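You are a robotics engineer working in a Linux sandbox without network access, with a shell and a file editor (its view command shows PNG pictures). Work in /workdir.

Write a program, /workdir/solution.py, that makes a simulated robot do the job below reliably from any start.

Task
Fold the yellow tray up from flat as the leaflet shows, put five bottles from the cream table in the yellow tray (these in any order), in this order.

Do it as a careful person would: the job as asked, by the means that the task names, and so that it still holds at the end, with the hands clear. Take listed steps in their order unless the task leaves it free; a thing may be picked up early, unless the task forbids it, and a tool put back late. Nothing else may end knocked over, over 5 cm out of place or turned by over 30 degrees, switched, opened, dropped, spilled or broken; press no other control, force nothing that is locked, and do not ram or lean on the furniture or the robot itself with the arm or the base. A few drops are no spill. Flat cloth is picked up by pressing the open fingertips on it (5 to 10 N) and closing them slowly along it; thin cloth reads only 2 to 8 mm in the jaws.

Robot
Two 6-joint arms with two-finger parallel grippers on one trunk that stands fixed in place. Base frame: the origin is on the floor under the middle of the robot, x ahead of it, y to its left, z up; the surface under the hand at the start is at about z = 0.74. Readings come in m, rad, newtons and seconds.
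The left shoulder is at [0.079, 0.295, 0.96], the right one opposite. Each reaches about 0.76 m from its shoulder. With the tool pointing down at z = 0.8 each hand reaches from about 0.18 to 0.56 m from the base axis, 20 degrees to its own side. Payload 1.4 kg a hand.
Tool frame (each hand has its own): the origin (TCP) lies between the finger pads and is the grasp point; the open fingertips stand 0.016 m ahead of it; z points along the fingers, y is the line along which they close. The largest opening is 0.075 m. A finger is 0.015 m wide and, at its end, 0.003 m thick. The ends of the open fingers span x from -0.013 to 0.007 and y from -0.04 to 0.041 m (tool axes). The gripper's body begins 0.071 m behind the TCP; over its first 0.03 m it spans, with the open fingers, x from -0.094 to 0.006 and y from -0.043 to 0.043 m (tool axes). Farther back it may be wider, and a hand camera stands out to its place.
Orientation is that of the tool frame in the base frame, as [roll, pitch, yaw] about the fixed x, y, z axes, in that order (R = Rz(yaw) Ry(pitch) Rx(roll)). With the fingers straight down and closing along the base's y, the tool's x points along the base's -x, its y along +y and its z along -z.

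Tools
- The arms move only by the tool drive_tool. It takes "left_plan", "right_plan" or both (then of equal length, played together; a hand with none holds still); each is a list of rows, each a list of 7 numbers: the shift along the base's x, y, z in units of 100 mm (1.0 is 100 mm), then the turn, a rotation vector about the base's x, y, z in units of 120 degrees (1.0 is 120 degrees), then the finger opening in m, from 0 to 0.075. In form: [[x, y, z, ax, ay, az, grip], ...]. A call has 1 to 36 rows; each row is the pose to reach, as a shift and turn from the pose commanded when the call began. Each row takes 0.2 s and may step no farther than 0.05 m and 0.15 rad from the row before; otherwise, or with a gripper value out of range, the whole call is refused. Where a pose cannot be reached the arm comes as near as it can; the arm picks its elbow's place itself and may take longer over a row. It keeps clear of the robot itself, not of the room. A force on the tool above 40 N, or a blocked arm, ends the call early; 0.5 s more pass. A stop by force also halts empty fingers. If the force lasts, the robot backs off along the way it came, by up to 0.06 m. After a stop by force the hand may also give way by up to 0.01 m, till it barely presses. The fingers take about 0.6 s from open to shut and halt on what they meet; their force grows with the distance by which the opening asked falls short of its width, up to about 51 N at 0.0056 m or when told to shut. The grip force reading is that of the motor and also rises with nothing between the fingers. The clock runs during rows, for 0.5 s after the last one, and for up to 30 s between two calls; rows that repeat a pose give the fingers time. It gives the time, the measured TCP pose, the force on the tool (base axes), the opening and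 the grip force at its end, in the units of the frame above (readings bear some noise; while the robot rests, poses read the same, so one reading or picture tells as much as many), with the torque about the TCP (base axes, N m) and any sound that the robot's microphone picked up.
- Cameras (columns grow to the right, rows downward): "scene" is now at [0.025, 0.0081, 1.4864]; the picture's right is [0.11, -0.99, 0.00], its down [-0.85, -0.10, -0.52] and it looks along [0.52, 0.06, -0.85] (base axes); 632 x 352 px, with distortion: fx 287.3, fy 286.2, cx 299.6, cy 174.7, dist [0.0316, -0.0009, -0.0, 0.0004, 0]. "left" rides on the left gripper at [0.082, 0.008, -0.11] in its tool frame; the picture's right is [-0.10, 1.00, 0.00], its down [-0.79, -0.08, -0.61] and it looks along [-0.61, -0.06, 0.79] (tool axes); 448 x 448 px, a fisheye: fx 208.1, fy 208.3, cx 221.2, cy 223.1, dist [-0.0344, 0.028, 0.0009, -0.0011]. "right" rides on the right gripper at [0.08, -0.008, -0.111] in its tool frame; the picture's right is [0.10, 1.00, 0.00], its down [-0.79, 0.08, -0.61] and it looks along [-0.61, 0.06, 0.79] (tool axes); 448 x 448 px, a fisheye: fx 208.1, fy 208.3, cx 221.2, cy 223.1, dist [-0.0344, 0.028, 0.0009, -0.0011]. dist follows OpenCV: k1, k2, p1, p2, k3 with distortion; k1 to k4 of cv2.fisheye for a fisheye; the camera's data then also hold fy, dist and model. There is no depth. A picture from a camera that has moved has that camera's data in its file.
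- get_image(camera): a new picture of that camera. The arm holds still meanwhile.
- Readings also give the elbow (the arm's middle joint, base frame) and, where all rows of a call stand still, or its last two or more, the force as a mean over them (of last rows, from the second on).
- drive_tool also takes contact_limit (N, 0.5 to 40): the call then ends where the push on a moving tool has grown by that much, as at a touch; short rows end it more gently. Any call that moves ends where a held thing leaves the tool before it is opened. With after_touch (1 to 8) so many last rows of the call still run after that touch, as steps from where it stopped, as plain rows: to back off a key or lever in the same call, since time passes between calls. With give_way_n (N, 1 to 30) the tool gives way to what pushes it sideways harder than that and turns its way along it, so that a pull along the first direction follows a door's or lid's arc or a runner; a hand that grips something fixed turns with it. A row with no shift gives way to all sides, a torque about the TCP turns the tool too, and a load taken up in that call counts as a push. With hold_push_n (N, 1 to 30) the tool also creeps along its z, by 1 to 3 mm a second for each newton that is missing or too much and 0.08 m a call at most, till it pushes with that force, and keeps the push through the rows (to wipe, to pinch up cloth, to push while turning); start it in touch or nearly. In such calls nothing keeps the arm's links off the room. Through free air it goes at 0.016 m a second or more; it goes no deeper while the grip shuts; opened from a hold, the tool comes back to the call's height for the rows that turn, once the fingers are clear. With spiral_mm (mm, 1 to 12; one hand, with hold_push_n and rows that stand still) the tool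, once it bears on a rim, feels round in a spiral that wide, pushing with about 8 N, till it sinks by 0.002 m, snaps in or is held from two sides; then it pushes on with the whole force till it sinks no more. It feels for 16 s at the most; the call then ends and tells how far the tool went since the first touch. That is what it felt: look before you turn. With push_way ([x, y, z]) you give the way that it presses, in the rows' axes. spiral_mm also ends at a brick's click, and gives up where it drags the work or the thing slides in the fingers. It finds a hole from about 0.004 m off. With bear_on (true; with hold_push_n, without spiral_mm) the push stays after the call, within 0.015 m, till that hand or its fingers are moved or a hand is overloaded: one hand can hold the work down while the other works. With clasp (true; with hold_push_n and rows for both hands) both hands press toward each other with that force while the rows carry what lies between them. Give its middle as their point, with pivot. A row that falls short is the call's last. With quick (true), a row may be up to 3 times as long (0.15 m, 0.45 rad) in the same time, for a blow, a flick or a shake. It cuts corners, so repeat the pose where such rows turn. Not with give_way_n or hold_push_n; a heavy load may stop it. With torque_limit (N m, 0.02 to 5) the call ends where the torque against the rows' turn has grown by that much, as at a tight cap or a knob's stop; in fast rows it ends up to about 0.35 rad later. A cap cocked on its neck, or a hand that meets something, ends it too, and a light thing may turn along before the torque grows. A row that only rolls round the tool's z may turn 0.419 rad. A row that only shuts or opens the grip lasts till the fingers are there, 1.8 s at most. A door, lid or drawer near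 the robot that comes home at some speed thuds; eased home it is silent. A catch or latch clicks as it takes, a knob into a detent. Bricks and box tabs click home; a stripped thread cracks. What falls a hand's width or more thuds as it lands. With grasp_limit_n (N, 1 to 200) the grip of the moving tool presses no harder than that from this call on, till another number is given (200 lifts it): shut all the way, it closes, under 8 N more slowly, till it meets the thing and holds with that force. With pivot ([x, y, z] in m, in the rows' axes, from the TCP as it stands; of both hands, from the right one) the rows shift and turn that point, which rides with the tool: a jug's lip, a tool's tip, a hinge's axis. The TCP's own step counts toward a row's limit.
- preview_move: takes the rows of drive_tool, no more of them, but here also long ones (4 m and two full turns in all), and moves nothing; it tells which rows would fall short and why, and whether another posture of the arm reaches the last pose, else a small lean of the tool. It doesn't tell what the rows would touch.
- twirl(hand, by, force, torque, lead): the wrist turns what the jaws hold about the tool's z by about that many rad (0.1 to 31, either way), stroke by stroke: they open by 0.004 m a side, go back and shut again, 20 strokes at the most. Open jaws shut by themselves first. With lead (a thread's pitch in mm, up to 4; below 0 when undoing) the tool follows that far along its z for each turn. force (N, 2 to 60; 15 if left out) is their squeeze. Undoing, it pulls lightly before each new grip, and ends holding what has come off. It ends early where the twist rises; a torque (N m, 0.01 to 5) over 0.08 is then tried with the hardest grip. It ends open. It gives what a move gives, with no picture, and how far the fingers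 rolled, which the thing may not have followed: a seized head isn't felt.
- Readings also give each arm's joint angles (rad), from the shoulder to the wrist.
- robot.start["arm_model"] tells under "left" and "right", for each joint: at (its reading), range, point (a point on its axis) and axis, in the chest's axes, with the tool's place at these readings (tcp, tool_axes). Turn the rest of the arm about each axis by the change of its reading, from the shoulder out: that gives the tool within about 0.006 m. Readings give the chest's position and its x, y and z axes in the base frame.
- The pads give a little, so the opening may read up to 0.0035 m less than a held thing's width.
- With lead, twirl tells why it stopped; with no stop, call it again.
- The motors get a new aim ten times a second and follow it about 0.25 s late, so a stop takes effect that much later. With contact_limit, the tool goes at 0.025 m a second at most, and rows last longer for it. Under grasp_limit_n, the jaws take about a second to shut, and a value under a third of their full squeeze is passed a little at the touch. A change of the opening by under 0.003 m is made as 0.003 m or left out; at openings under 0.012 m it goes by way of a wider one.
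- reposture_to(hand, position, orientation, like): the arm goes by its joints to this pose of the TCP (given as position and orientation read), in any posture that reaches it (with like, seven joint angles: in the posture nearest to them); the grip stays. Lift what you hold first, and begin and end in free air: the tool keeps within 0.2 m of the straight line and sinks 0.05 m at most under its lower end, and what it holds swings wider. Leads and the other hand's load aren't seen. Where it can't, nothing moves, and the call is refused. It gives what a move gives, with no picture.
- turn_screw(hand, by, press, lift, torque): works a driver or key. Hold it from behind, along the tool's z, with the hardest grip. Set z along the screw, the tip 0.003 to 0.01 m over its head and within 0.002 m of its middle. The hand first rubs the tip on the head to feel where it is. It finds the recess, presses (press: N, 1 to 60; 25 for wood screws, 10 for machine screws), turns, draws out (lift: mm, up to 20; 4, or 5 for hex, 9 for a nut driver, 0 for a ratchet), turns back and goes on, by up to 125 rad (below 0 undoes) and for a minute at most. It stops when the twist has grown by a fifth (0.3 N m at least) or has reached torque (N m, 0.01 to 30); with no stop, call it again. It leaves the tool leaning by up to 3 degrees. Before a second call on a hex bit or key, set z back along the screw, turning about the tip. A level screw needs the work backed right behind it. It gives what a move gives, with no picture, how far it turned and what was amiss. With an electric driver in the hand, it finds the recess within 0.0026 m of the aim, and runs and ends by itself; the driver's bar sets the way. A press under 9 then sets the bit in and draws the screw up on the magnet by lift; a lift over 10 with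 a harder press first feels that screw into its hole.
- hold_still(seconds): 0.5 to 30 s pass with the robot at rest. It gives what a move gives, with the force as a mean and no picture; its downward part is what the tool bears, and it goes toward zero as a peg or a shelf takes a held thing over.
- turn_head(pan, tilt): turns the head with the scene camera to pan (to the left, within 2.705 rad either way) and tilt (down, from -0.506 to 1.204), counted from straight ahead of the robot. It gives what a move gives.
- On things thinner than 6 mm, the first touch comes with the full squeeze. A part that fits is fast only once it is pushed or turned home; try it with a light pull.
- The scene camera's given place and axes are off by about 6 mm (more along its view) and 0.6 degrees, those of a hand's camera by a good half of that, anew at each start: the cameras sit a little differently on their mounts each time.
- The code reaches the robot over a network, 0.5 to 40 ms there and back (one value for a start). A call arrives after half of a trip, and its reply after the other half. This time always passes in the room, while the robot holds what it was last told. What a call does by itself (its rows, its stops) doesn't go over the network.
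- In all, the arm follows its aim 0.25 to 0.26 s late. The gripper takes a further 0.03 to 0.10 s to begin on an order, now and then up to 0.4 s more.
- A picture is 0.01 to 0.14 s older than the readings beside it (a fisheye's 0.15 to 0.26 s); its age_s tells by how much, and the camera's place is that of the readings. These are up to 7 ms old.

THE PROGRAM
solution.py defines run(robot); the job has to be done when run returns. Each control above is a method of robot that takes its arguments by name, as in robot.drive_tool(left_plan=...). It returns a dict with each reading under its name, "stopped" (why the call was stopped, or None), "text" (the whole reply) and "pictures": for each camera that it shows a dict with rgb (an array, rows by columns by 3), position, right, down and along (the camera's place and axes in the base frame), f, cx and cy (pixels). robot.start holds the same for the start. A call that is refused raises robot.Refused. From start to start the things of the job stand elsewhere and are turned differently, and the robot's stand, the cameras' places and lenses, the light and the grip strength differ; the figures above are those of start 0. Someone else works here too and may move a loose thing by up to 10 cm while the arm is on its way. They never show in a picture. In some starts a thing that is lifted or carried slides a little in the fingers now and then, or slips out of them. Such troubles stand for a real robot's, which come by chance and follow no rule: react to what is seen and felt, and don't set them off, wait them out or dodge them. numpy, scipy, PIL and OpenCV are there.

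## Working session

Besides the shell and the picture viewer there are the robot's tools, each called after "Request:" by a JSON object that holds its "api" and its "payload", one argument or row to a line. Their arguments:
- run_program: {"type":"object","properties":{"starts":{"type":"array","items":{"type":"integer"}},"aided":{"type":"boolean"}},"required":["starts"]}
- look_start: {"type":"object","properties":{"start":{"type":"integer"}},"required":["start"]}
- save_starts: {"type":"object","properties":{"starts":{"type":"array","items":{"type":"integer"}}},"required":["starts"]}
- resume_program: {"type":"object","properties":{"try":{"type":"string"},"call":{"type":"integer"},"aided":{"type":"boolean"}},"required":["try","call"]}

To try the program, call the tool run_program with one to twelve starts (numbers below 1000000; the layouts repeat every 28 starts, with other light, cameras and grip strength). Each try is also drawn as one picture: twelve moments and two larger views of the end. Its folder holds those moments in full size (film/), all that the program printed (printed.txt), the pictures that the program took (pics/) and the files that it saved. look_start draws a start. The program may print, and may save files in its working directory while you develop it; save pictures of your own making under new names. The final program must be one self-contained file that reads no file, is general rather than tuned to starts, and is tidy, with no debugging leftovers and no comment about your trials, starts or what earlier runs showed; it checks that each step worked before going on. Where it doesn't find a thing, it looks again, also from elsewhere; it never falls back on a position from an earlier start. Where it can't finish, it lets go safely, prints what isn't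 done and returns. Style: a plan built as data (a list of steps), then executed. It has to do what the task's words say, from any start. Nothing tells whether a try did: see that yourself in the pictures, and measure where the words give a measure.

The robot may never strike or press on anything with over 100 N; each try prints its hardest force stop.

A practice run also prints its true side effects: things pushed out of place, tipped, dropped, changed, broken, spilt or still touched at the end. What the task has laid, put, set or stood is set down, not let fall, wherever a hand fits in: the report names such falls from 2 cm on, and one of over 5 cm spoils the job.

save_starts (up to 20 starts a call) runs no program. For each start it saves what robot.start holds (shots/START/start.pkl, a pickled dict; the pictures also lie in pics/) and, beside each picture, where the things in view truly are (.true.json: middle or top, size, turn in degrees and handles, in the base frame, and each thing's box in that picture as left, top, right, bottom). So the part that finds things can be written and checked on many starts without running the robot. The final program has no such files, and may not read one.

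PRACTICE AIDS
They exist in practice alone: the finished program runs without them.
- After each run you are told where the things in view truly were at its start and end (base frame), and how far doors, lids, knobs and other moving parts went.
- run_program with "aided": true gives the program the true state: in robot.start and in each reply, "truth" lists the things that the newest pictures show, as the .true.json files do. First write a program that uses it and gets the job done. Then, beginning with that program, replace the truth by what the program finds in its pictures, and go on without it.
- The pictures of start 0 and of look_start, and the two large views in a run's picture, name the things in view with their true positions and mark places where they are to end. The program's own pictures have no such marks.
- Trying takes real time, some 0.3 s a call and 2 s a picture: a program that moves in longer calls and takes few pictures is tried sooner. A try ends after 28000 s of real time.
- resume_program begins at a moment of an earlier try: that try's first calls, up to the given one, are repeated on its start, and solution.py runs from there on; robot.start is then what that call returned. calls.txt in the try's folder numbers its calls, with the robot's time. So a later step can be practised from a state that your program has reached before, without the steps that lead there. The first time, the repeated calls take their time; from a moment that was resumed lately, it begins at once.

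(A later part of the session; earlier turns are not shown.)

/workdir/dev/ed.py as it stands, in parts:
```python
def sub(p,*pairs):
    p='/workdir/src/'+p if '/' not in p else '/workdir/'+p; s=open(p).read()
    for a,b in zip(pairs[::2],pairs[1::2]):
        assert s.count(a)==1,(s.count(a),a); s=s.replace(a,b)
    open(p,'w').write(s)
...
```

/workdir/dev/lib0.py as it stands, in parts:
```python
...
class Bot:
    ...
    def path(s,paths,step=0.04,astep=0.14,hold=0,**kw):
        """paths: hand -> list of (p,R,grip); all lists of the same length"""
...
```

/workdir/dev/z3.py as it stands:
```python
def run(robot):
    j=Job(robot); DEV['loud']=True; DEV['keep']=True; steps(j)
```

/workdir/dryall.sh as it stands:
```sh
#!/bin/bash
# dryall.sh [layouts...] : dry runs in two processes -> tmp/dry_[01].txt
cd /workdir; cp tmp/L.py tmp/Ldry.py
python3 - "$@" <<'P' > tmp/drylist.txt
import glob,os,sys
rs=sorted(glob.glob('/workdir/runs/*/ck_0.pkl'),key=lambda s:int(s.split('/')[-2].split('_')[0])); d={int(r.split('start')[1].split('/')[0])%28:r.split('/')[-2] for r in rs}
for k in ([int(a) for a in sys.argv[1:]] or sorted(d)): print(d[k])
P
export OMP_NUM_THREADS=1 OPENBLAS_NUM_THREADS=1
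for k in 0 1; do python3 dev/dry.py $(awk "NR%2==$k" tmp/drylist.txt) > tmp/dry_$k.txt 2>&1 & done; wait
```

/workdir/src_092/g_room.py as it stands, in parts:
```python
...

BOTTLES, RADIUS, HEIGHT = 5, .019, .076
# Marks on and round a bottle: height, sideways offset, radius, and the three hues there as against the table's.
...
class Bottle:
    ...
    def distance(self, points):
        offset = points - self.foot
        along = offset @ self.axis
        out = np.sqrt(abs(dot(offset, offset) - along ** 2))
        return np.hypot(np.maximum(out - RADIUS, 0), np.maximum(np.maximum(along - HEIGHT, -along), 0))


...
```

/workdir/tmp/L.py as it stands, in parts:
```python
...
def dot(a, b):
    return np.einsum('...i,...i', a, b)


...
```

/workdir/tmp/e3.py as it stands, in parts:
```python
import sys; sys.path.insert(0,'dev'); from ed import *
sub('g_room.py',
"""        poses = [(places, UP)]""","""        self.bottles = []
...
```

View /workdir/tmp/m.png

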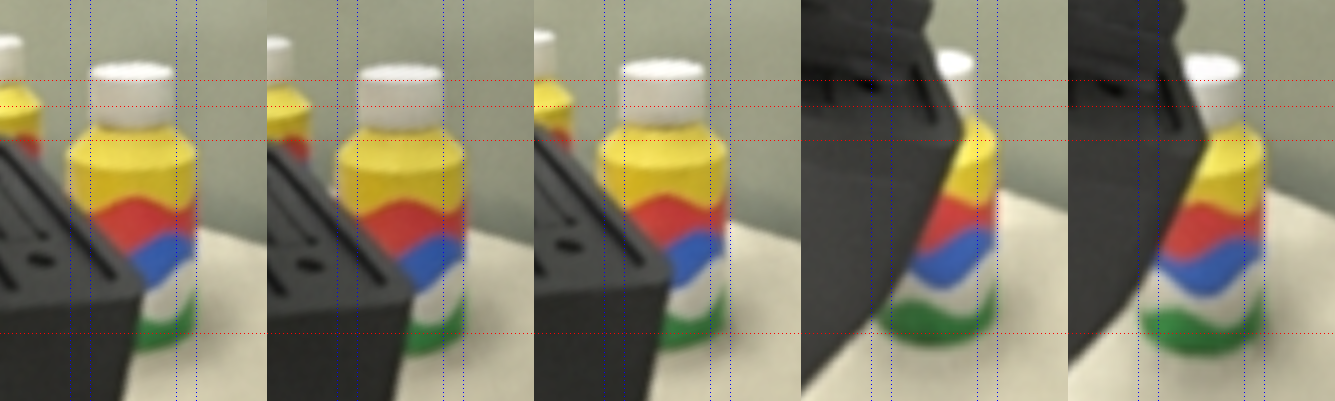

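```bash
cd /workdir && python3 - <<'P'
import sys; sys.path.insert(0,'dev')
from ed import *
sub('g_room.py',"""        out = np.sqrt(abs(dot(offset, offset) - along ** 2))
        return np.hypot(np.maximum(out - RADIUS, 0),""","""        out = np.sqrt(abs(dot(offset, offset) - along ** 2)) - np.interp(along, [.06, .07], [RADIUS, CAP])
        return np.hypot(np.maximum(out, 0),""","BOTTLES, RADIUS, HEIGHT = 5, .019, .076","BOTTLES, RADIUS, CAP, HEIGHT = 5, .019, .015, .076")
P
./mk3.sh dev/z3.py; ./dryall.sh 10 23 27 3; cat tmp/dry_0.txt tmp/dry_1.txt | cut -c1-330; rm -rf src_092; cp -r src src_094
```

```text
092_start23 OK 43s (0.56 0.24 -27) parklt15 parklt15 parklt50 st60:3 parklt15 parklt50 cl:1 Blt42:2 Blt42:2 parkrt57:-3 Blt30:-1
092_start31 OK 42s (0.42 0.18 -25) parklt15 parklt15 parkrt15 parkrt42 Brt30:0
092_start38 OK 18s (0.44 0.21 19) Blt30:0
092_start27 OK 43s (0.52 0.02 -15) parklt15 parklt42 cl:0 st80:-2 Brt50:-3 parklt42 Blt30:-1
```

Request:
{"api": "run_program", "payload": {
  "starts": [51,55,82,56,58,62,40,41,42,43,44,45],
  "aided": true
}}

```text
start 51: the program ran to its end; ended at 1087 s after 416 calls; force stops 0; side effects: none; picture: runs/094_start51/film.png
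truly, at the start (base frame, m): yellow tray middle [0.553, 0.248, 0.741], turned 63.0 degrees; bottle middle [0.458, 0.464, 0.778], turned -107.0 degrees; yellow tray inside top [0.549, 0.25, 0.743], turned 63.0 degrees; bottle middle [0.639, 0.47, 0.778], turned 113.0 degrees; bottle middle [0.531, 0.491, 0.778], turned 14.0 degrees; bottle middle [0.485, -0.09, 0.778], turned -147.0 degrees; bottle middle [0.682, 0.025, 0.778], turned -123.0 degrees; yellow tray back wall middle [0.469, 0.29, 0.741], turned to 0.0 degrees (shut 90.0, open 0.0); yellow tray left back ear middle [0.407, 0.164, 0.741], turned to 0.0 degrees (shut 90.0, open 0.0); yellow tray left inner wall middle [0.466, 0.077, 0.741], turned to 0.0 degrees (shut 90.0, open 0.0); yellow tray left wall top middle [0.478, 0.101, 0.741], turned to 0.0 degrees (shut 90.0, open 0.0); yellow tray left outer wall middle [0.491, 0.125, 0.741], turned to 0.0 degrees (shut 90.0, open 0.0); yellow tray right back ear middle [0.534, 0.415, 0.741], turned to 0.0 degrees (shut 90.0, open 0.0); deer card middle [0.403, -0.302, 0.824], turned -90.0 degrees; yellow tray left front ear middle [0.571, 0.081, 0.741], turned to 0.0 degrees (shut 90.0, open 0.0); yellow tray right outer wall middle [0.614, 0.371, 0.741], turned to 0.0 degrees (shut 90.0, open 0.0)
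truly, at the end (base frame, m): yellow tray middle [0.429, 0.13, 0.741], turned 74.0 degrees; bottle middle [0.419, 0.197, 0.781], turned 158.0 degrees; yellow tray inside top [0.425, 0.131, 0.743], turned 74.0 degrees; bottle middle [0.386, 0.075, 0.781], turned -44.0 degrees; bottle middle [0.43, 0.13, 0.781], turned 62.0 degrees; bottle middle [0.441, 0.054, 0.781], turned -177.0 degrees; bottle middle [0.469, 0.187, 0.781], turned -10.0 degrees; deer card middle [0.403, -0.302, 0.824], turned -90.0 degrees; yellow tray back wall middle [0.363, 0.149, 0.766], turned to 90.6 degrees (shut 90.0, open 0.0); yellow tray right wall top middle [0.459, 0.236, 0.789], turned to 92.5 degrees (shut 90.0, open 0.0); fish card middle [0.465, -0.38, 0.824], turned -90.0 degrees; yellow tray right inner wall middle [0.458, 0.233, 0.766], turned to 86.6 degrees (shut 90.0, open 0.0); yellow tray right outer wall middle [0.459, 0.24, 0.766], turned to 89.4 degrees (shut 90.0, open 0.0); yellow tray left wall top middle [0.399, 0.024, 0.789], turned to 90.7 degrees (shut 90.0, open 0.0); yellow tray left inner wall middle [0.4, 0.028, 0.766], turned to 88.4 degrees (shut 90.0, open 0.0); yellow tray front wall middle [0.496, 0.112, 0.766], turned to 89.4 degrees (shut 90.0, open 0.0)
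truly, parts that move: yellow tray back wall turns from 90 (shut) to 0 (open) degrees: 0 at the start, 0 to 94.9 on the way, 90.6 at the end; yellow tray left back ear turns from 90 (shut) to 0 (open) degrees: 0 at the start, 0 to 128.6 on the way, 89.6 at the end; yellow tray left inner wall turns from 90 (shut) to 0 (open) degrees: 0 at the start, 0 to 109 on the way, 88.4 at the end; yellow tray left wall top turns from 90 (shut) to 0 (open) degrees: 0 at the start, 0 to 100 on the way, 90.7 at the end; yellow tray left outer wall turns from 90 (shut) to 0 (open) degrees: 0 at the start, -0.1 to 90.6 on the way, 89.4 at the end; yellow tray right back ear turns from 90 (shut) to 0 (open) degrees: 0 at the start, 0 to 139.1 on the way, 89.6 at the end; yellow tray left front ear turns from 90 (shut) to 0 (open) degrees: 0 at the start, -6.2 to 129.9 on the way, 89.6 at the end; yellow tray right outer wall turns from 90 (shut) to 0 (open) degrees: 0 at the start, -2.8 to 90.8 on the way, 89.4 at the end

start 55: the program ran to its end; ended at 887 s after 369 calls; force stops 0; side effects: none; picture: runs/094_start55/film.png
truly, at the start (base frame, m): yellow tray middle [0.521, 0.018, 0.741], turned -105.0 degrees; bottle middle [0.628, 0.292, 0.778], turned 83.0 degrees; yellow tray inside top [0.525, 0.017, 0.743], turned -105.0 degrees; bottle middle [0.452, 0.256, 0.778], turned -97.0 degrees; bottle middle [0.713, -0.188, 0.778], turned -88.0 degrees; bottle middle [0.476, -0.24, 0.778], turned 150.0 degrees; bottle middle [0.556, 0.323, 0.778], turned 9.0 degrees; yellow tray right front ear middle [0.397, -0.094, 0.741], turned to 0.0 degrees (shut 90.0, open 0.0); yellow tray left front ear middle [0.468, 0.178, 0.741], turned to 0.0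 degrees (shut 90.0, open 0.0); yellow tray front wall middle [0.431, 0.042, 0.741], turned to 0.0 degrees (shut 90.0, open 0.0); yellow tray right inner wall middle [0.473, -0.167, 0.741], turned to 0.0 degrees (shut 90.0, open 0.0); yellow tray right wall top middle [0.479, -0.141, 0.741], turned to 0.0 degrees (shut 90.0, open 0.0); yellow tray right outer wall middle [0.486, -0.115, 0.741], turned to 0.0 degrees (shut 90.0, open 0.0); yellow tray left outer wall middle [0.556, 0.152, 0.741], turned to 0.0 degrees (shut 90.0, open 0.0); yellow tray left wall top middle [0.563, 0.178, 0.741], turned to 0.0 degrees (shut 90.0, open 0.0); yellow tray left inner wall middle [0.569, 0.204, 0.741], turned to 0.0 degrees (shut 90.0, open 0.0)
truly, at the end (base frame, m): yellow tray middle [0.527, 0.02, 0.741], turned -94.0 degrees; bottle middle [0.503, 0.087, 0.781], turned -79.0 degrees; yellow tray inside top [0.531, 0.019, 0.743], turned -94.0 degrees; bottle middle [0.553, 0.082, 0.781], turned 134.0 degrees; bottle middle [0.495, -0.046, 0.781], turned -31.0 degrees; bottle middle [0.551, -0.046, 0.781], turned 145.0 degrees; bottle middle [0.531, 0.018, 0.781], turned -81.0 degrees; deer card middle [0.453, -0.452, 0.824], turned -90.0 degrees; yellow tray left wall top middle [0.534, 0.129, 0.789], turned to 91.8 degrees (shut 90.0, open 0.0); yellow tray right wall top middle [0.52, -0.09, 0.79], turned to 90.4 degrees (shut 90.0, open 0.0); yellow tray left outer wall middle [0.534, 0.133, 0.766], turned to 89.4 degrees (shut 90.0, open 0.0); yellow tray left inner wall middle [0.534, 0.126, 0.766], turned to 87.3 degrees (shut 90.0, open 0.0); yellow tray right outer wall middle [0.519, -0.094, 0.766], turned to 89.4 degrees (shut 90.0, open 0.0); yellow tray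 right inner wall middle [0.52, -0.087, 0.766], turned to 88.7 degrees (shut 90.0, open 0.0); yellow tray front wall middle [0.458, 0.024, 0.766], turned to 90.6 degrees (shut 90.0, open 0.0); fish card middle [0.515, -0.53, 0.824], turned -90.0 degrees
truly, parts that move: yellow tray right front ear turns from 90 (shut) to 0 (open) degrees: 0 at the start, 0 to 130.1 on the way, 89.6 at the end; yellow tray left front ear turns from 90 (shut) to 0 (open) degrees: 0 at the start, 0 to 131.8 on the way, 89.6 at the end; yellow tray front wall turns from 90 (shut) to 0 (open) degrees: 0 at the start, 0 to 91.9 on the way, 90.6 at the end; yellow tray right inner wall turns from 90 (shut) to 0 (open) degrees: 0 at the start, 0 to 111.1 on the way, 88.7 at the end; yellow tray right wall top turns from 90 (shut) to 0 (open) degrees: 0 at the start, 0 to 100 on the way, 90.4 at the end; yellow tray right outer wall turns from 90 (shut) to 0 (open) degrees: 0 at the start, 0 to 90.6 on the way, 89.4 at the end; yellow tray left outer wall turns from 90 (shut) to 0 (open) degrees: 0 at the start, -0.3 to 90.6 on the way, 89.4 at the end; yellow tray left wall top turns from 90 (shut) to 0 (open) degrees: 0 at the start, 0 to 98.8 on the way, 91.8 at the end

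start 82: the program ran to its end; ended at 907 s after 373 calls; force stops 0; side effects: none; picture: runs/094_start82/film.png
truly, at the start (base frame, m): yellow tray middle [0.526, 0.186, 0.741], turned -80.0 degrees; bottle middle [0.513, 0.472, 0.778], turned -10.0 degrees; yellow tray inside top [0.53, 0.187, 0.743], turned -80.0 degrees; bottle middle [0.67, 0.447, 0.778], turned 94.0 degrees; bottle middle [0.405, 0.431, 0.778], turned -60.0 degrees; bottle middle [0.663, -0.014, 0.778], turned -76.0 degrees; bottle middle [0.438, -0.074, 0.778], turned -150.0 degrees; yellow tray left front ear middle [0.412, 0.309, 0.741], turned to 0.0 degrees (shut 90.0, open 0.0); yellow tray left wall top middle [0.498, 0.349, 0.741], turned to 0.0 degrees (shut 90.0, open 0.0); yellow tray left outer wall middle [0.503, 0.322, 0.741], turned to 0.0 degrees (shut 90.0, open 0.0); yellow tray left inner wall middle [0.494, 0.375, 0.741], turned to 0.0 degrees (shut 90.0, open 0.0); yellow tray front wall middle [0.434, 0.17, 0.741], turned to 0.0 degrees (shut 90.0, open 0.0); yellow tray right front ear middle [0.459, 0.032, 0.741], turned to 0.0 degrees (shut 90.0, open 0.0); yellow tray left back ear middle [0.593, 0.34, 0.741], turned to 0.0 degrees (shut 90.0, open 0.0); deer card middle [0.403, -0.302, 0.824], turned -90.0 degrees; yellow tray right wall top middle [0.554, 0.024, 0.741], turned to 0.0 degrees (shut 90.0, open 0.0)
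truly, at the end (base frame, m): yellow tray middle [0.439, 0.132, 0.741], turned -104.0 degrees; bottle middle [0.429, 0.195, 0.781], turned -88.0 degrees; yellow tray inside top [0.443, 0.131, 0.743], turned -104.0 degrees; bottle middle [0.399, 0.077, 0.781], turned 166.0 degrees; bottle middle [0.483, 0.19, 0.781], turned -42.0 degrees; bottle middle [0.45, 0.063, 0.781], turned 73.0 degrees; bottle middle [0.437, 0.127, 0.781], turned -123.0 degrees; deer card middle [0.403, -0.302, 0.824], turned -90.0 degrees; yellow tray front wall middle [0.373, 0.149, 0.766], turned to 90.6 degrees (shut 90.0, open 0.0); yellow tray left wall top middle [0.466, 0.239, 0.789], turned to 90.9 degrees (shut 90.0, open 0.0); fish card middle [0.465, -0.38, 0.824], turned -90.0 degrees; yellow tray left inner wall middle [0.466, 0.235, 0.766], turned to 88.3 degrees (shut 90.0, open 0.0); yellow tray left outer wall middle [0.467, 0.242, 0.766], turned to 89.4 degrees (shut 90.0, open 0.0); yellow tray right wall top middle [0.412, 0.025, 0.789], turned to 90.5 degrees (shut 90.0, open 0.0); car card middle [0.521, -0.458, 0.824], turned -90.0 degrees; yellow tray back wall middle [0.506, 0.115, 0.766], turned to 89.4 degrees (shut 90.0, open 0.0)
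truly, parts that move: yellow tray left front ear turns from 90 (shut) to 0 (open) degrees: 0 at the start, 0 to 132.7 on the way, 89.6 at the end; yellow tray left wall top turns from 90 (shut) to 0 (open) degrees: 0 at the start, -0.1 to 98.7 on the way, 90.9 at the end; yellow tray left outer wall turns from 90 (shut) to 0 (open) degrees: 0 at the start, 0 to 90.9 on the way, 89.4 at the end; yellow tray left inner wall turns from 90 (shut) to 0 (open) degrees: 0 at the start, 0 to 106.5 on the way, 88.3 at the end; yellow tray front wall turns from 90 (shut) to 0 (open) degrees: 0 at the start, 0 to 91.6 on the way, 90.6 at the end; yellow tray right front ear turns from 90 (shut) to 0 (open) degrees: 0 at the start, 0 to 129.3 on the way, 89.6 at the end; yellow tray left back ear turns from 90 (shut) to 0 (open) degrees: 0 at the start, -3.4 to 129.7 on the way, 89.6 at the end; yellow tray right wall top turns from 90 (shut) to 0 (open) degrees: 0 at the start, 0 to 99.6 on the way, 90.5 at the end

start 56: the program ran to its end; ended at 1084 s after 437 calls; force stops 1, the hardest at 40 N; side effects: none; picture: runs/094_start56/film.png
truly, at the start (base frame, m): yellow tray middle [0.451, 0.109, 0.741], turned 118.0 degrees; bottle middle [0.394, 0.347, 0.778], turned -95.0 degrees; yellow tray inside top [0.448, 0.107, 0.743], turned 118.0 degrees; bottle middle [0.499, -0.203, 0.778], turned -56.0 degrees; bottle middle [0.438, 0.415, 0.778], turned -27.0 degrees; bottle middle [0.624, 0.343, 0.778], turned 54.0 degrees; bottle middle [0.379, -0.2, 0.778], turned 156.0 degrees; yellow tray right back ear middle [0.305, 0.19, 0.741], turned to 0.0 degrees (shut 90.0, open 0.0); yellow tray right inner wall middle [0.362, 0.278, 0.741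], turned to 0.0 degrees (shut 90.0, open 0.0); yellow tray right wall top middle [0.374, 0.255, 0.741], turned to 0.0 degrees (shut 90.0, open 0.0); yellow tray right outer wall middle [0.387, 0.23, 0.741], turned to 0.0 degrees (shut 90.0, open 0.0); yellow tray back wall middle [0.369, 0.065, 0.741], turned to 0.0 degrees (shut 90.0, open 0.0); yellow tray left back ear middle [0.436, -0.058, 0.741], turned to 0.0 degrees (shut 90.0, open 0.0); yellow tray right front ear middle [0.467, 0.276, 0.741], turned to 0.0 degrees (shut 90.0, open 0.0); yellow tray left outer wall middle [0.516, -0.013, 0.741], turned to 0.0 degrees (shut 90.0, open 0.0); yellow tray front wall middle [0.534, 0.152, 0.741], turned to 0.0 degrees (shut 90.0, open 0.0)
truly, at the end (base frame, m): yellow tray middle [0.427, 0.108, 0.741], turned 75.0 degrees; bottle middle [0.415, 0.178, 0.781], turned -109.0 degrees; yellow tray inside top [0.423, 0.109, 0.743], turned 75.0 degrees; bottle middle [0.387, 0.051, 0.781], turned 129.0 degrees; bottle middle [0.434, 0.039, 0.781], turned -79.0 degrees; bottle middle [0.423, 0.117, 0.781], turned -158.0 degrees; bottle middle [0.47, 0.164, 0.781], turned 43.0 degrees; deer card middle [0.353, -0.402, 0.824], turned -90.0 degrees; yellow tray right wall top middle [0.456, 0.215, 0.789], turned to 91.6 degrees (shut 90.0, open 0.0); yellow tray back wall middle [0.361, 0.126, 0.766], turned to 90.6 degrees (shut 90.0, open 0.0); yellow tray right inner wall middle [0.455, 0.211, 0.766], turned to 87.6 degrees (shut 90.0, open 0.0); yellow tray right outer wall middle [0.457, 0.218, 0.766], turned to 89.4 degrees (shut 90.0, open 0.0); fish card middle [0.415, -0.48, 0.824], turned -90.0 degrees; yellow tray left wall top middle [0.398, 0.002, 0.789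], turned to 92.2 degrees (shut 90.0, open 0.0); yellow tray front wall middle [0.494, 0.09, 0.766], turned to 89.4 degrees (shut 90.0, open 0.0); yellow tray left inner wall middle [0.399, 0.006, 0.766], turned to 87.0 degrees (shut 90.0, open 0.0)
truly, parts that move: yellow tray right back ear turns from 90 (shut) to 0 (open) degrees: 0 at the start, 0 to 132.8 on the way, 89.6 at the end; yellow tray right inner wall turns from 90 (shut) to 0 (open) degrees: 0 at the start, 0 to 111.2 on the way, 87.6 at the end; yellow tray right wall top turns from 90 (shut) to 0 (open) degrees: 0 at the start, 0 to 99.6 on the way, 91.6 at the end; yellow tray right outer wall turns from 90 (shut) to 0 (open) degrees: 0 at the start, -0.1 to 90.8 on the way, 89.4 at the end; yellow tray back wall turns from 90 (shut) to 0 (open) degrees: 0 at the start, 0 to 92.3 on the way, 90.6 at the end; yellow tray left back ear turns from 90 (shut) to 0 (open) degrees: 0 at the start, 0 to 125.1 on the way, 89.6 at the end; yellow tray right front ear turns from 90 (shut) to 0 (open) degrees: 0 at the start, -2.7 to 128.1 on the way, 89.6 at the end; yellow tray left outer wall turns from 90 (shut) to 0 (open) degrees: 0 at the start, 0 to 90.6 on the way, 89.4 at the end

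start 58: the program ran to its end; ended at 864 s after 352 calls; force stops 0; side effects: none; picture: runs/094_start58/film.png
truly, at the start (base frame, m): yellow tray middle [0.448, 0.092, 0.741], turned -79.0 degrees; bottle middle [0.519, 0.413, 0.778], turned -22.0 degrees; yellow tray inside top [0.452, 0.093, 0.743], turned -79.0 degrees; bottle middle [0.644, -0.218, 0.778], turned -98.0 degrees; bottle middle [0.516, 0.345, 0.778], turned 105.0 degrees; bottle middle [0.453, 0.393, 0.778], turned -107.0 degrees; bottle middle [0.498, -0.182, 0.778], turned 164.0 degrees; yellow tray right front ear middle [0.384, -0.063, 0.741], turned to 0.0 degrees (shut 90.0, open 0.0); yellow tray front wall middle [0.357, 0.075, 0.741], turned to 0.0 degrees (shut 90.0, open 0.0); yellow tray left front ear middle [0.331, 0.213, 0.741], turned to 0.0 degrees (shut 90.0, open 0.0); yellow tray left outer wall middle [0.422, 0.227, 0.741], turned to 0.0 degrees (shut 90.0, open 0.0); yellow tray left wall top middle [0.417, 0.254, 0.741], turned to 0.0 degrees (shut 90.0, open 0.0); yellow tray left inner wall middle [0.412, 0.281, 0.741], turned to 0.0 degrees (shut 90.0, open 0.0); yellow tray right outer wall middle [0.474, -0.043, 0.741], turned to 0.0 degrees (shut 90.0, open 0.0); yellow tray right wall top middle [0.479, -0.07, 0.741], turned to 0.0 degrees (shut 90.0, open 0.0); yellow tray right inner wall middle [0.484, -0.096, 0.741], turned to 0.0 degrees (shut 90.0, open 0.0)
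truly, at the end (base frame, m): yellow tray middle [0.438, 0.098, 0.741], turned -109.0 degrees; bottle middle [0.438, 0.168, 0.781], turned -86.0 degrees; yellow tray inside top [0.442, 0.097, 0.743], turned -109.0 degrees; bottle middle [0.434, 0.096, 0.781], turned 81.0 degrees; bottle middle [0.481, 0.149, 0.781], turned -117.0 degrees; bottle middle [0.391, 0.048, 0.781], turned 135.0 degrees; bottle middle [0.447, 0.028, 0.781], turned -119.0 degrees; deer card middle [0.403, -0.402, 0.824], turned -90.0 degrees; yellow tray left wall top middle [0.474, 0.203, 0.789], turned to 91.2 degrees (shut 90.0, open 0.0); yellow tray front wall middle [0.373, 0.121, 0.766], turned to 90.6 degrees (shut 90.0, open 0.0); yellow tray left inner wall middle [0.473, 0.199, 0.766], turned to 88.0 degrees (shut 90.0, open 0.0); yellow tray left outer wall middle [0.475, 0.206, 0.766], turned to 89.4 degrees (shut 90.0, open 0.0); fish card middle [0.465, -0.48, 0.824], turned -90.0 degrees; yellow tray right wall top middle [0.403, -0.006, 0.79], turned to 88.7 degrees (shut 90.0, open 0.0); yellow tray right outer wall middle [0.402, -0.009, 0.766], turned to 89.4 degrees (shut 90.0, open 0.0); yellow tray right inner wall middle [0.404, -0.002, 0.766], turned to 90.5 degrees (shut 90.0, open 0.0)
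truly, parts that move: yellow tray right front ear turns from 90 (shut) to 0 (open) degrees: 0 at the start, 0 to 127.7 on the way, 89.6 at the end; yellow tray front wall turns from 90 (shut) to 0 (open) degrees: 0 at the start, 0 to 91.6 on the way, 90.6 at the end; yellow tray left front ear turns from 90 (shut) to 0 (open) degrees: 0 at the start, 0 to 132.5 on the way, 89.6 at the end; yellow tray left outer wall turns from 90 (shut) to 0 (open) degrees: 0 at the start, -0.4 to 90.8 on the way, 89.4 at the end; yellow tray left wall top turns from 90 (shut) to 0 (open) degrees: 0 at the start, 0 to 98.7 on the way, 91.2 at the end; yellow tray left inner wall turns from 90 (shut) to 0 (open) degrees: 0 at the start, 0 to 112.2 on the way, 88 at the end; yellow tray right outer wall turns from 90 (shut) to 0 (open) degrees: 0 at the start, 0 to 90.6 on the way, 89.4 at the end; yellow tray right wall top turns from 90 (shut) to 0 (open) degrees: 0 at the start, 0 to 99.7 on the way, 88.7 at the end

start 62: the program ran to its end; ended at 522 s after 188 calls; force stops 0; side effects: none; picture: runs/094_start62/film.png
truly, at the start (base frame, m): yellow tray middle [0.488, 0.134, 0.741], turned -117.0 degrees; bottle middle [0.361, -0.212, 0.778], turned -160.0 degrees; yellow tray inside top [0.492, 0.133, 0.743], turned -117.0 degrees; bottle middle [0.48, 0.374, 0.778], turned -34.0 degrees; bottle middle [0.594, 0.368, 0.778], turned 66.0 degrees; bottle middle [0.475, -0.176, 0.778], turned -88.0 degrees; bottle middle [0.363, 0.353, 0.778], turned -69.0 degrees; yellow tray front wall middle [0.405, 0.177, 0.741], turned to 0.0 degrees (shut 90.0, open 0.0); yellow tray left front ear middle [0.47, 0.301, 0.741], turned to 0.0 degrees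 (shut 90.0, open 0.0); yellow tray right front ear middle [0.342, 0.051, 0.741], turned to 0.0 degrees (shut 90.0, open 0.0); yellow tray right inner wall middle [0.401, -0.036, 0.741], turned to 0.0 degrees (shut 90.0, open 0.0); yellow tray right wall top middle [0.413, -0.012, 0.741], turned to 0.0 degrees (shut 90.0, open 0.0); yellow tray left outer wall middle [0.551, 0.257, 0.741], turned to 0.0 degrees (shut 90.0, open 0.0); yellow tray right outer wall middle [0.425, 0.012, 0.741], turned to 0.0 degrees (shut 90.0, open 0.0); yellow tray left wall top middle [0.563, 0.281, 0.741], turned to 0.0 degrees (shut 90.0, open 0.0); yellow tray left inner wall middle [0.575, 0.305, 0.741], turned to 0.0 degrees (shut 90.0, open 0.0)
truly, at the end (base frame, m): yellow tray middle [0.41, 0.143, 0.741], turned -71.0 degrees; bottle middle [0.35, 0.388, 0.778], turned -100.0 degrees; yellow tray inside top [0.414, 0.145, 0.743], turned -71.0 degrees; bottle middle [0.543, -0.173, 0.778], turned -123.0 degrees; bottle middle [0.594, 0.368, 0.778], turned 66.0 degrees; bottle middle [0.475, -0.176, 0.778], turned -88.0 degrees; bottle middle [0.361, -0.212, 0.778], turned -160.0 degrees; deer card middle [0.353, -0.402, 0.824], turned -90.0 degrees; yellow tray left front ear middle [0.287, 0.25, 0.76], turned to 0.0 degrees (shut 90.0, open 0.0); yellow tray left outer wall middle [0.366, 0.274, 0.742], turned to 0.2 degrees (shut 90.0, open 0.0); yellow tray left wall top middle [0.357, 0.3, 0.742], turned to -0.0 degrees (shut 90.0, open 0.0); yellow tray left inner wall middle [0.349, 0.325, 0.742], turned to 0.0 degrees (shut 90.0, open 0.0); yellow tray left back ear middle [0.429, 0.297, 0.765], turned to 10.7 degrees (shut 90.0, open 0.0); yellow tray front wall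 middle [0.331, 0.117, 0.761], turned to 52.5 degrees (shut 90.0, open 0.0); fish card middle [0.415, -0.48, 0.824], turned -90.0 degrees; yellow tray back wall middle [0.479, 0.166, 0.765], turned to 81.9 degrees (shut 90.0, open 0.0)
truly, parts that move: yellow tray front wall turns from 90 (shut) to 0 (open) degrees: 0 at the start, 0 to 90.5 on the way, 52.5 at the end; yellow tray left front ear turns from 90 (shut) to 0 (open) degrees: 0 at the start, 0 to 0.1 on the way, 0 at the end; yellow tray right front ear turns from 90 (shut) to 0 (open) degrees: 0 at the start, 0 to 68 on the way, 36 at the end; yellow tray right inner wall turns from 90 (shut) to 0 (open) degrees: 0 at the start, 0 to 0 on the way, -0 at the end; yellow tray right wall top turns from 90 (shut) to 0 (open) degrees: 0 at the start, -0.1 to 0 on the way, -0.1 at the end; yellow tray left outer wall turns from 90 (shut) to 0 (open) degrees: 0 at the start, 0 to 0.4 on the way, 0.2 at the end; yellow tray right outer wall turns from 90 (shut) to 0 (open) degrees: 0 at the start, 0 to 0.7 on the way, 0.1 at the end; yellow tray left wall top turns from 90 (shut) to 0 (open) degrees: 0 at the start, 0 to 0 on the way, -0 at the end

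start 40: the program ran to its end; ended at 996 s after 390 calls; force stops 0; side effects: none; picture: runs/094_start40/film.png
truly, at the start (base frame, m): yellow tray middle [0.44, 0.169, 0.741], turned -78.0 degrees; bottle middle [0.318, 0.4, 0.778], turned -117.0 degrees; yellow tray inside top [0.444, 0.169, 0.743], turned -78.0 degrees; bottle middle [0.398, -0.184, 0.778], turned 169.0 degrees; bottle middle [0.512, 0.443, 0.778], turned 76.0 degrees; bottle middle [0.531, -0.14, 0.778], turned -120.0 degrees; bottle middle [0.424, 0.447, 0.778], turned 9.0 degrees; yellow tray left front ear middle [0.322, 0.288, 0.741], turned to 0.0 degrees (shut 90.0, open 0.0); yellow tray left wall top middle [0.407, 0.33, 0.741], turned to 0.0 degrees (shut 90.0, open 0.0); yellow tray left inner wall middle [0.402, 0.356, 0.741], turned to 0.0 degrees (shut 90.0, open 0.0); yellow tray left outer wall middle [0.413, 0.303, 0.741], turned to 0.0 degrees (shut 90.0, open 0.0); yellow tray right front ear middle [0.378, 0.013, 0.741], turned to 0.0 degrees (shut 90.0, open 0.0); yellow tray front wall middle [0.349, 0.15, 0.741], turned to 0.0 degrees (shut 90.0, open 0.0); yellow tray left back ear middle [0.502, 0.325, 0.741], turned to 0.0 degrees (shut 90.0, open 0.0); yellow tray right wall top middle [0.473, 0.007, 0.741], turned to 0.0 degrees (shut 90.0, open 0.0); yellow tray right outer wall middle [0.468, 0.034, 0.741], turned to 0.0 degrees (shut 90.0, open 0.0)
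truly, at the end (base frame, m): yellow tray middle [0.415, 0.114, 0.741], turned -107.0 degrees; bottle middle [0.408, 0.181, 0.781], turned -151.0 degrees; yellow tray inside top [0.419, 0.113, 0.743], turned -107.0 degrees; bottle middle [0.367, 0.061, 0.781], turned 140.0 degrees; bottle middle [0.415, 0.115, 0.781], turned -32.0 degrees; bottle middle [0.46, 0.167, 0.781], turned 83.0 degrees; bottle middle [0.425, 0.041, 0.781], turned -131.0 degrees; deer card middle [0.303, -0.352, 0.824], turned -90.0 degrees; fish card middle [0.365, -0.43, 0.824], turned -90.0 degrees; yellow tray left wall top middle [0.447, 0.22, 0.79], turned to 90.0 degrees (shut 90.0, open 0.0); yellow tray front wall middle [0.349, 0.134, 0.766], turned to 90.6 degrees (shut 90.0, open 0.0); yellow tray left inner wall middle [0.446, 0.216, 0.766], turned to 89.1 degrees (shut 90.0, open 0.0); yellow tray left outer wall middle [0.448, 0.223, 0.766], turned to 89.4 degrees (shut 90.0, open 0.0); car card middle [0.421, -0.508, 0.824], turned -90.0 degrees; yellow tray right wall top middle [0.383, 0.009, 0.79], turned to 89.1 degrees (shut 90.0, open 0.0); yellow tray back wall middle [0.481, 0.094, 0.766], turned to 89.4 degrees (shut 90.0, open 0.0)
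truly, parts that move: yellow tray left front ear turns from 90 (shut) to 0 (open) degrees: 0 at the start, 0 to 129.5 on the way, 89.6 at the end; yellow tray left wall top turns from 90 (shut) to 0 (open) degrees: 0 at the start, 0 to 99.5 on the way, 90 at the end; yellow tray left inner wall turns from 90 (shut) to 0 (open) degrees: 0 at the start, 0 to 112.6 on the way, 89.1 at the end; yellow tray left outer wall turns from 90 (shut) to 0 (open) degrees: 0 at the start, 0 to 90.6 on the way, 89.4 at the end; yellow tray right front ear turns from 90 (shut) to 0 (open) degrees: 0 at the start, 0 to 127.1 on the way, 89.6 at the end; yellow tray front wall turns from 90 (shut) to 0 (open) degrees: 0 at the start, 0 to 92.1 on the way, 90.6 at the end; yellow tray left back ear turns from 90 (shut) to 0 (open) degrees: 0 at the start, -2.1 to 132 on the way, 89.6 at the end; yellow tray right wall top turns from 90 (shut) to 0 (open) degrees: 0 at the start, 0 to 100.1 on the way, 89.1 at the end

start 41: the program ran to its end; ended at 1117 s after 458 calls; force stops 1, the hardest at 40 N; side effects: none; picture: runs/094_start41/film.png
truly, at the start (base frame, m): yellow tray middle [0.46, 0.138, 0.741], turned 93.0 degrees; bottle middle [0.476, 0.45, 0.778], turned 23.0 degrees; yellow tray inside top [0.456, 0.138, 0.743], turned 93.0 degrees; bottle middle [0.526, 0.378, 0.778], turned 120.0 degrees; bottle middle [0.434, -0.155, 0.778], turned -141.0 degrees; bottle middle [0.339, 0.394, 0.778], turned -90.0 degrees; bottle middle [0.563, -0.129, 0.778], turned -64.0 degrees; fish card middle [0.415, -0.43, 0.824], turned -90.0 degrees; deer card middle [0.353, -0.352, 0.824], turned -90.0 degrees; car card middle [0.471, -0.508, 0.824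], turned -90.0 degrees; yellow tray right back ear middle [0.361, 0.273, 0.741], turned to 0.0 degrees (shut 90.0, open 0.0); yellow tray back wall middle [0.367, 0.133, 0.741], turned to 0.0 degrees (shut 90.0, open 0.0); yellow tray right wall top middle [0.451, 0.302, 0.741], turned to 0.0 degrees (shut 90.0, open 0.0); yellow tray right outer wall middle [0.453, 0.275, 0.741], turned to 0.0 degrees (shut 90.0, open 0.0); yellow tray right inner wall middle [0.45, 0.329, 0.741], turned to 0.0 degrees (shut 90.0, open 0.0); small bowl middle [0.66, -0.47, 0.785], turned -90.0 degrees
truly, at the end (base frame, m): yellow tray middle [0.445, 0.084, 0.741], turned 67.0 degrees; bottle middle [0.551, 0.436, 0.778], turned -94.0 degrees; yellow tray inside top [0.442, 0.086, 0.743], turned 67.0 degrees; bottle middle [0.603, 0.414, 0.778], turned -60.0 degrees; bottle middle [0.609, 0.336, 0.778], turned 121.0 degrees; bottle middle [0.434, -0.155, 0.778], turned -141.0 degrees; bottle middle [0.563, -0.129, 0.778], turned -64.0 degrees; deer card middle [0.353, -0.352, 0.824], turned -90.0 degrees; yellow tray right back ear middle [0.438, 0.209, 0.777], turned to 87.2 degrees (shut 90.0, open 0.0); fish card middle [0.415, -0.43, 0.824], turned -90.0 degrees; yellow tray back wall middle [0.37, 0.116, 0.762], turned to 58.2 degrees (shut 90.0, open 0.0); yellow tray left inner wall middle [0.377, -0.078, 0.789], turned to 0.9 degrees (shut 90.0, open 0.0); yellow tray right inner wall middle [0.493, 0.199, 0.797], turned to 62.5 degrees (shut 90.0, open 0.0); yellow tray right wall top middle [0.501, 0.218, 0.782], turned to 36.9 degrees (shut 90.0, open 0.0); yellow tray left wall top middle [0.386, -0.058, 0.772], turned to 0.8 degrees (shut 90.0, open 0.0); yellow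 tray right outer wall middle [0.495, 0.203, 0.76], turned to 49.9 degrees (shut 90.0, open 0.0)
truly, parts that move: yellow tray right back ear turns from 90 (shut) to 0 (open) degrees: 0 at the start, 0 to 134.4 on the way, 87.2 at the end; yellow tray back wall turns from 90 (shut) to 0 (open) degrees: 0 at the start, 0 to 94.2 on the way, 58.2 at the end; yellow tray right wall top turns from 90 (shut) to 0 (open) degrees: 0 at the start, 0 to 78 on the way, 36.9 at the end; yellow tray right outer wall turns from 90 (shut) to 0 (open) degrees: 0 at the start, -0.3 to 90.9 on the way, 49.9 at the end; yellow tray right inner wall turns from 90 (shut) to 0 (open) degrees: 0 at the start, 0 to 116.3 on the way, 62.5 at the end; yellow tray left back ear turns from 90 (shut) to 0 (open) degrees: 0 at the start, 0 to 128.1 on the way, 85.9 at the end; yellow tray right front ear turns from 90 (shut) to 0 (open) degrees: 0 at the start, -2.4 to 134.8 on the way, 87.6 at the end; yellow tray front wall turns from 90 (shut) to 0 (open) degrees: 0 at the start, 0 to 139.2 on the way, 82.8 at the end

start 42: the program ran to its end; ended at 897 s after 355 calls; force stops 0; side effects: none; picture: runs/094_start42/film.png
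truly, at the start (base frame, m): yellow tray middle [0.538, 0.076, 0.741], turned -79.0 degrees; bottle middle [0.5, 0.323, 0.778], turned -56.0 degrees; yellow tray inside top [0.542, 0.077, 0.743], turned -79.0 degrees; bottle middle [0.693, -0.197, 0.778], turned -83.0 degrees; bottle middle [0.539, -0.209, 0.778], turned 159.0 degrees; bottle middle [0.662, 0.394, 0.778], turned 59.0 degrees; bottle middle [0.578, 0.401, 0.778], turned -15.0 degrees; yellow tray right front ear middle [0.476, -0.08, 0.741], turned to 0.0 degrees (shut 90.0, open 0.0); yellow tray front wall middle [0.447, 0.058, 0.741], turned to 0.0 degrees (shut 90.0, open 0.0); yellow tray left front ear middle [0.42, 0.196, 0.741], turned to 0.0 degrees (shut 90.0, open 0.0); yellow tray right outer wall middle [0.565, -0.059, 0.741], turned to 0.0 degrees (shut 90.0, open 0.0); yellow tray left wall top middle [0.505, 0.238, 0.741], turned to 0.0 degrees (shut 90.0, open 0.0); yellow tray left outer wall middle [0.511, 0.211, 0.741], turned to 0.0 degrees (shut 90.0, open 0.0); yellow tray left inner wall middle [0.5, 0.264, 0.741], turned to 0.0 degrees (shut 90.0, open 0.0); yellow tray right wall top middle [0.57, -0.086, 0.741], turned to 0.0 degrees (shut 90.0, open 0.0); yellow tray right inner wall middle [0.576, -0.112, 0.741], turned to 0.0 degrees (shut 90.0, open 0.0)
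truly, at the end (base frame, m): yellow tray middle [0.489, 0.035, 0.741], turned -94.0 degrees; bottle middle [0.464, 0.097, 0.781], turned -52.0 degrees; yellow tray inside top [0.493, 0.034, 0.743], turned -94.0 degrees; bottle middle [0.518, 0.096, 0.781], turned -32.0 degrees; bottle middle [0.459, -0.031, 0.781], turned 150.0 degrees; bottle middle [0.507, -0.035, 0.781], turned 53.0 degrees; bottle middle [0.489, 0.035, 0.781], turned -114.0 degrees; deer card middle [0.453, -0.402, 0.824], turned -90.0 degrees; yellow tray left wall top middle [0.497, 0.145, 0.789], turned to 90.5 degrees (shut 90.0, open 0.0); yellow tray left outer wall middle [0.497, 0.148, 0.766], turned to 89.4 degrees (shut 90.0, open 0.0); yellow tray left inner wall middle [0.497, 0.141, 0.766], turned to 88.6 degrees (shut 90.0, open 0.0); yellow tray right wall top middle [0.482, -0.075, 0.789], turned to 90.6 degrees (shut 90.0, open 0.0); yellow tray front wall middle [0.421, 0.04, 0.766], turned to 90.6 degrees (shut 90.0, open 0.0); yellow tray right outer wall middle [0.482, -0.079, 0.766], turned to 89.4 degrees (shut 90.0, open 0.0); fish card middle [0.515, -0.48, 0.824], turned -90.0 degrees; yellow tray right inner wall middle [0.482, -0.071, 0.766], turned to 88.6 degrees (shut 90.0, open 0.0)
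truly, parts that move: yellow tray right front ear turns from 90 (shut) to 0 (open) degrees: 0 at the start, 0 to 130.2 on the way, 89.6 at the end; yellow tray front wall turns from 90 (shut) to 0 (open) degrees: 0 at the start, 0 to 94.6 on the way, 90.6 at the end; yellow tray left front ear turns from 90 (shut) to 0 (open) degrees: 0 at the start, 0 to 134.7 on the way, 89.6 at the end; yellow tray right outer wall turns from 90 (shut) to 0 (open) degrees: 0 at the start, 0 to 90.6 on the way, 89.4 at the end; yellow tray left wall top turns from 90 (shut) to 0 (open) degrees: 0 at the start, 0 to 98.7 on the way, 90.5 at the end; yellow tray left outer wall turns from 90 (shut) to 0 (open) degrees: 0 at the start, -2.5 to 91 on the way, 89.4 at the end; yellow tray left inner wall turns from 90 (shut) to 0 (open) degrees: 0 at the start, 0 to 110.5 on the way, 88.6 at the end; yellow tray right wall top turns from 90 (shut) to 0 (open) degrees: 0 at the start, 0 to 99.9 on the way, 90.6 at the end

start 43: the program ran to its end; ended at 803 s after 351 calls; force stops 0; side effects: none; picture: runs/094_start43/film.png
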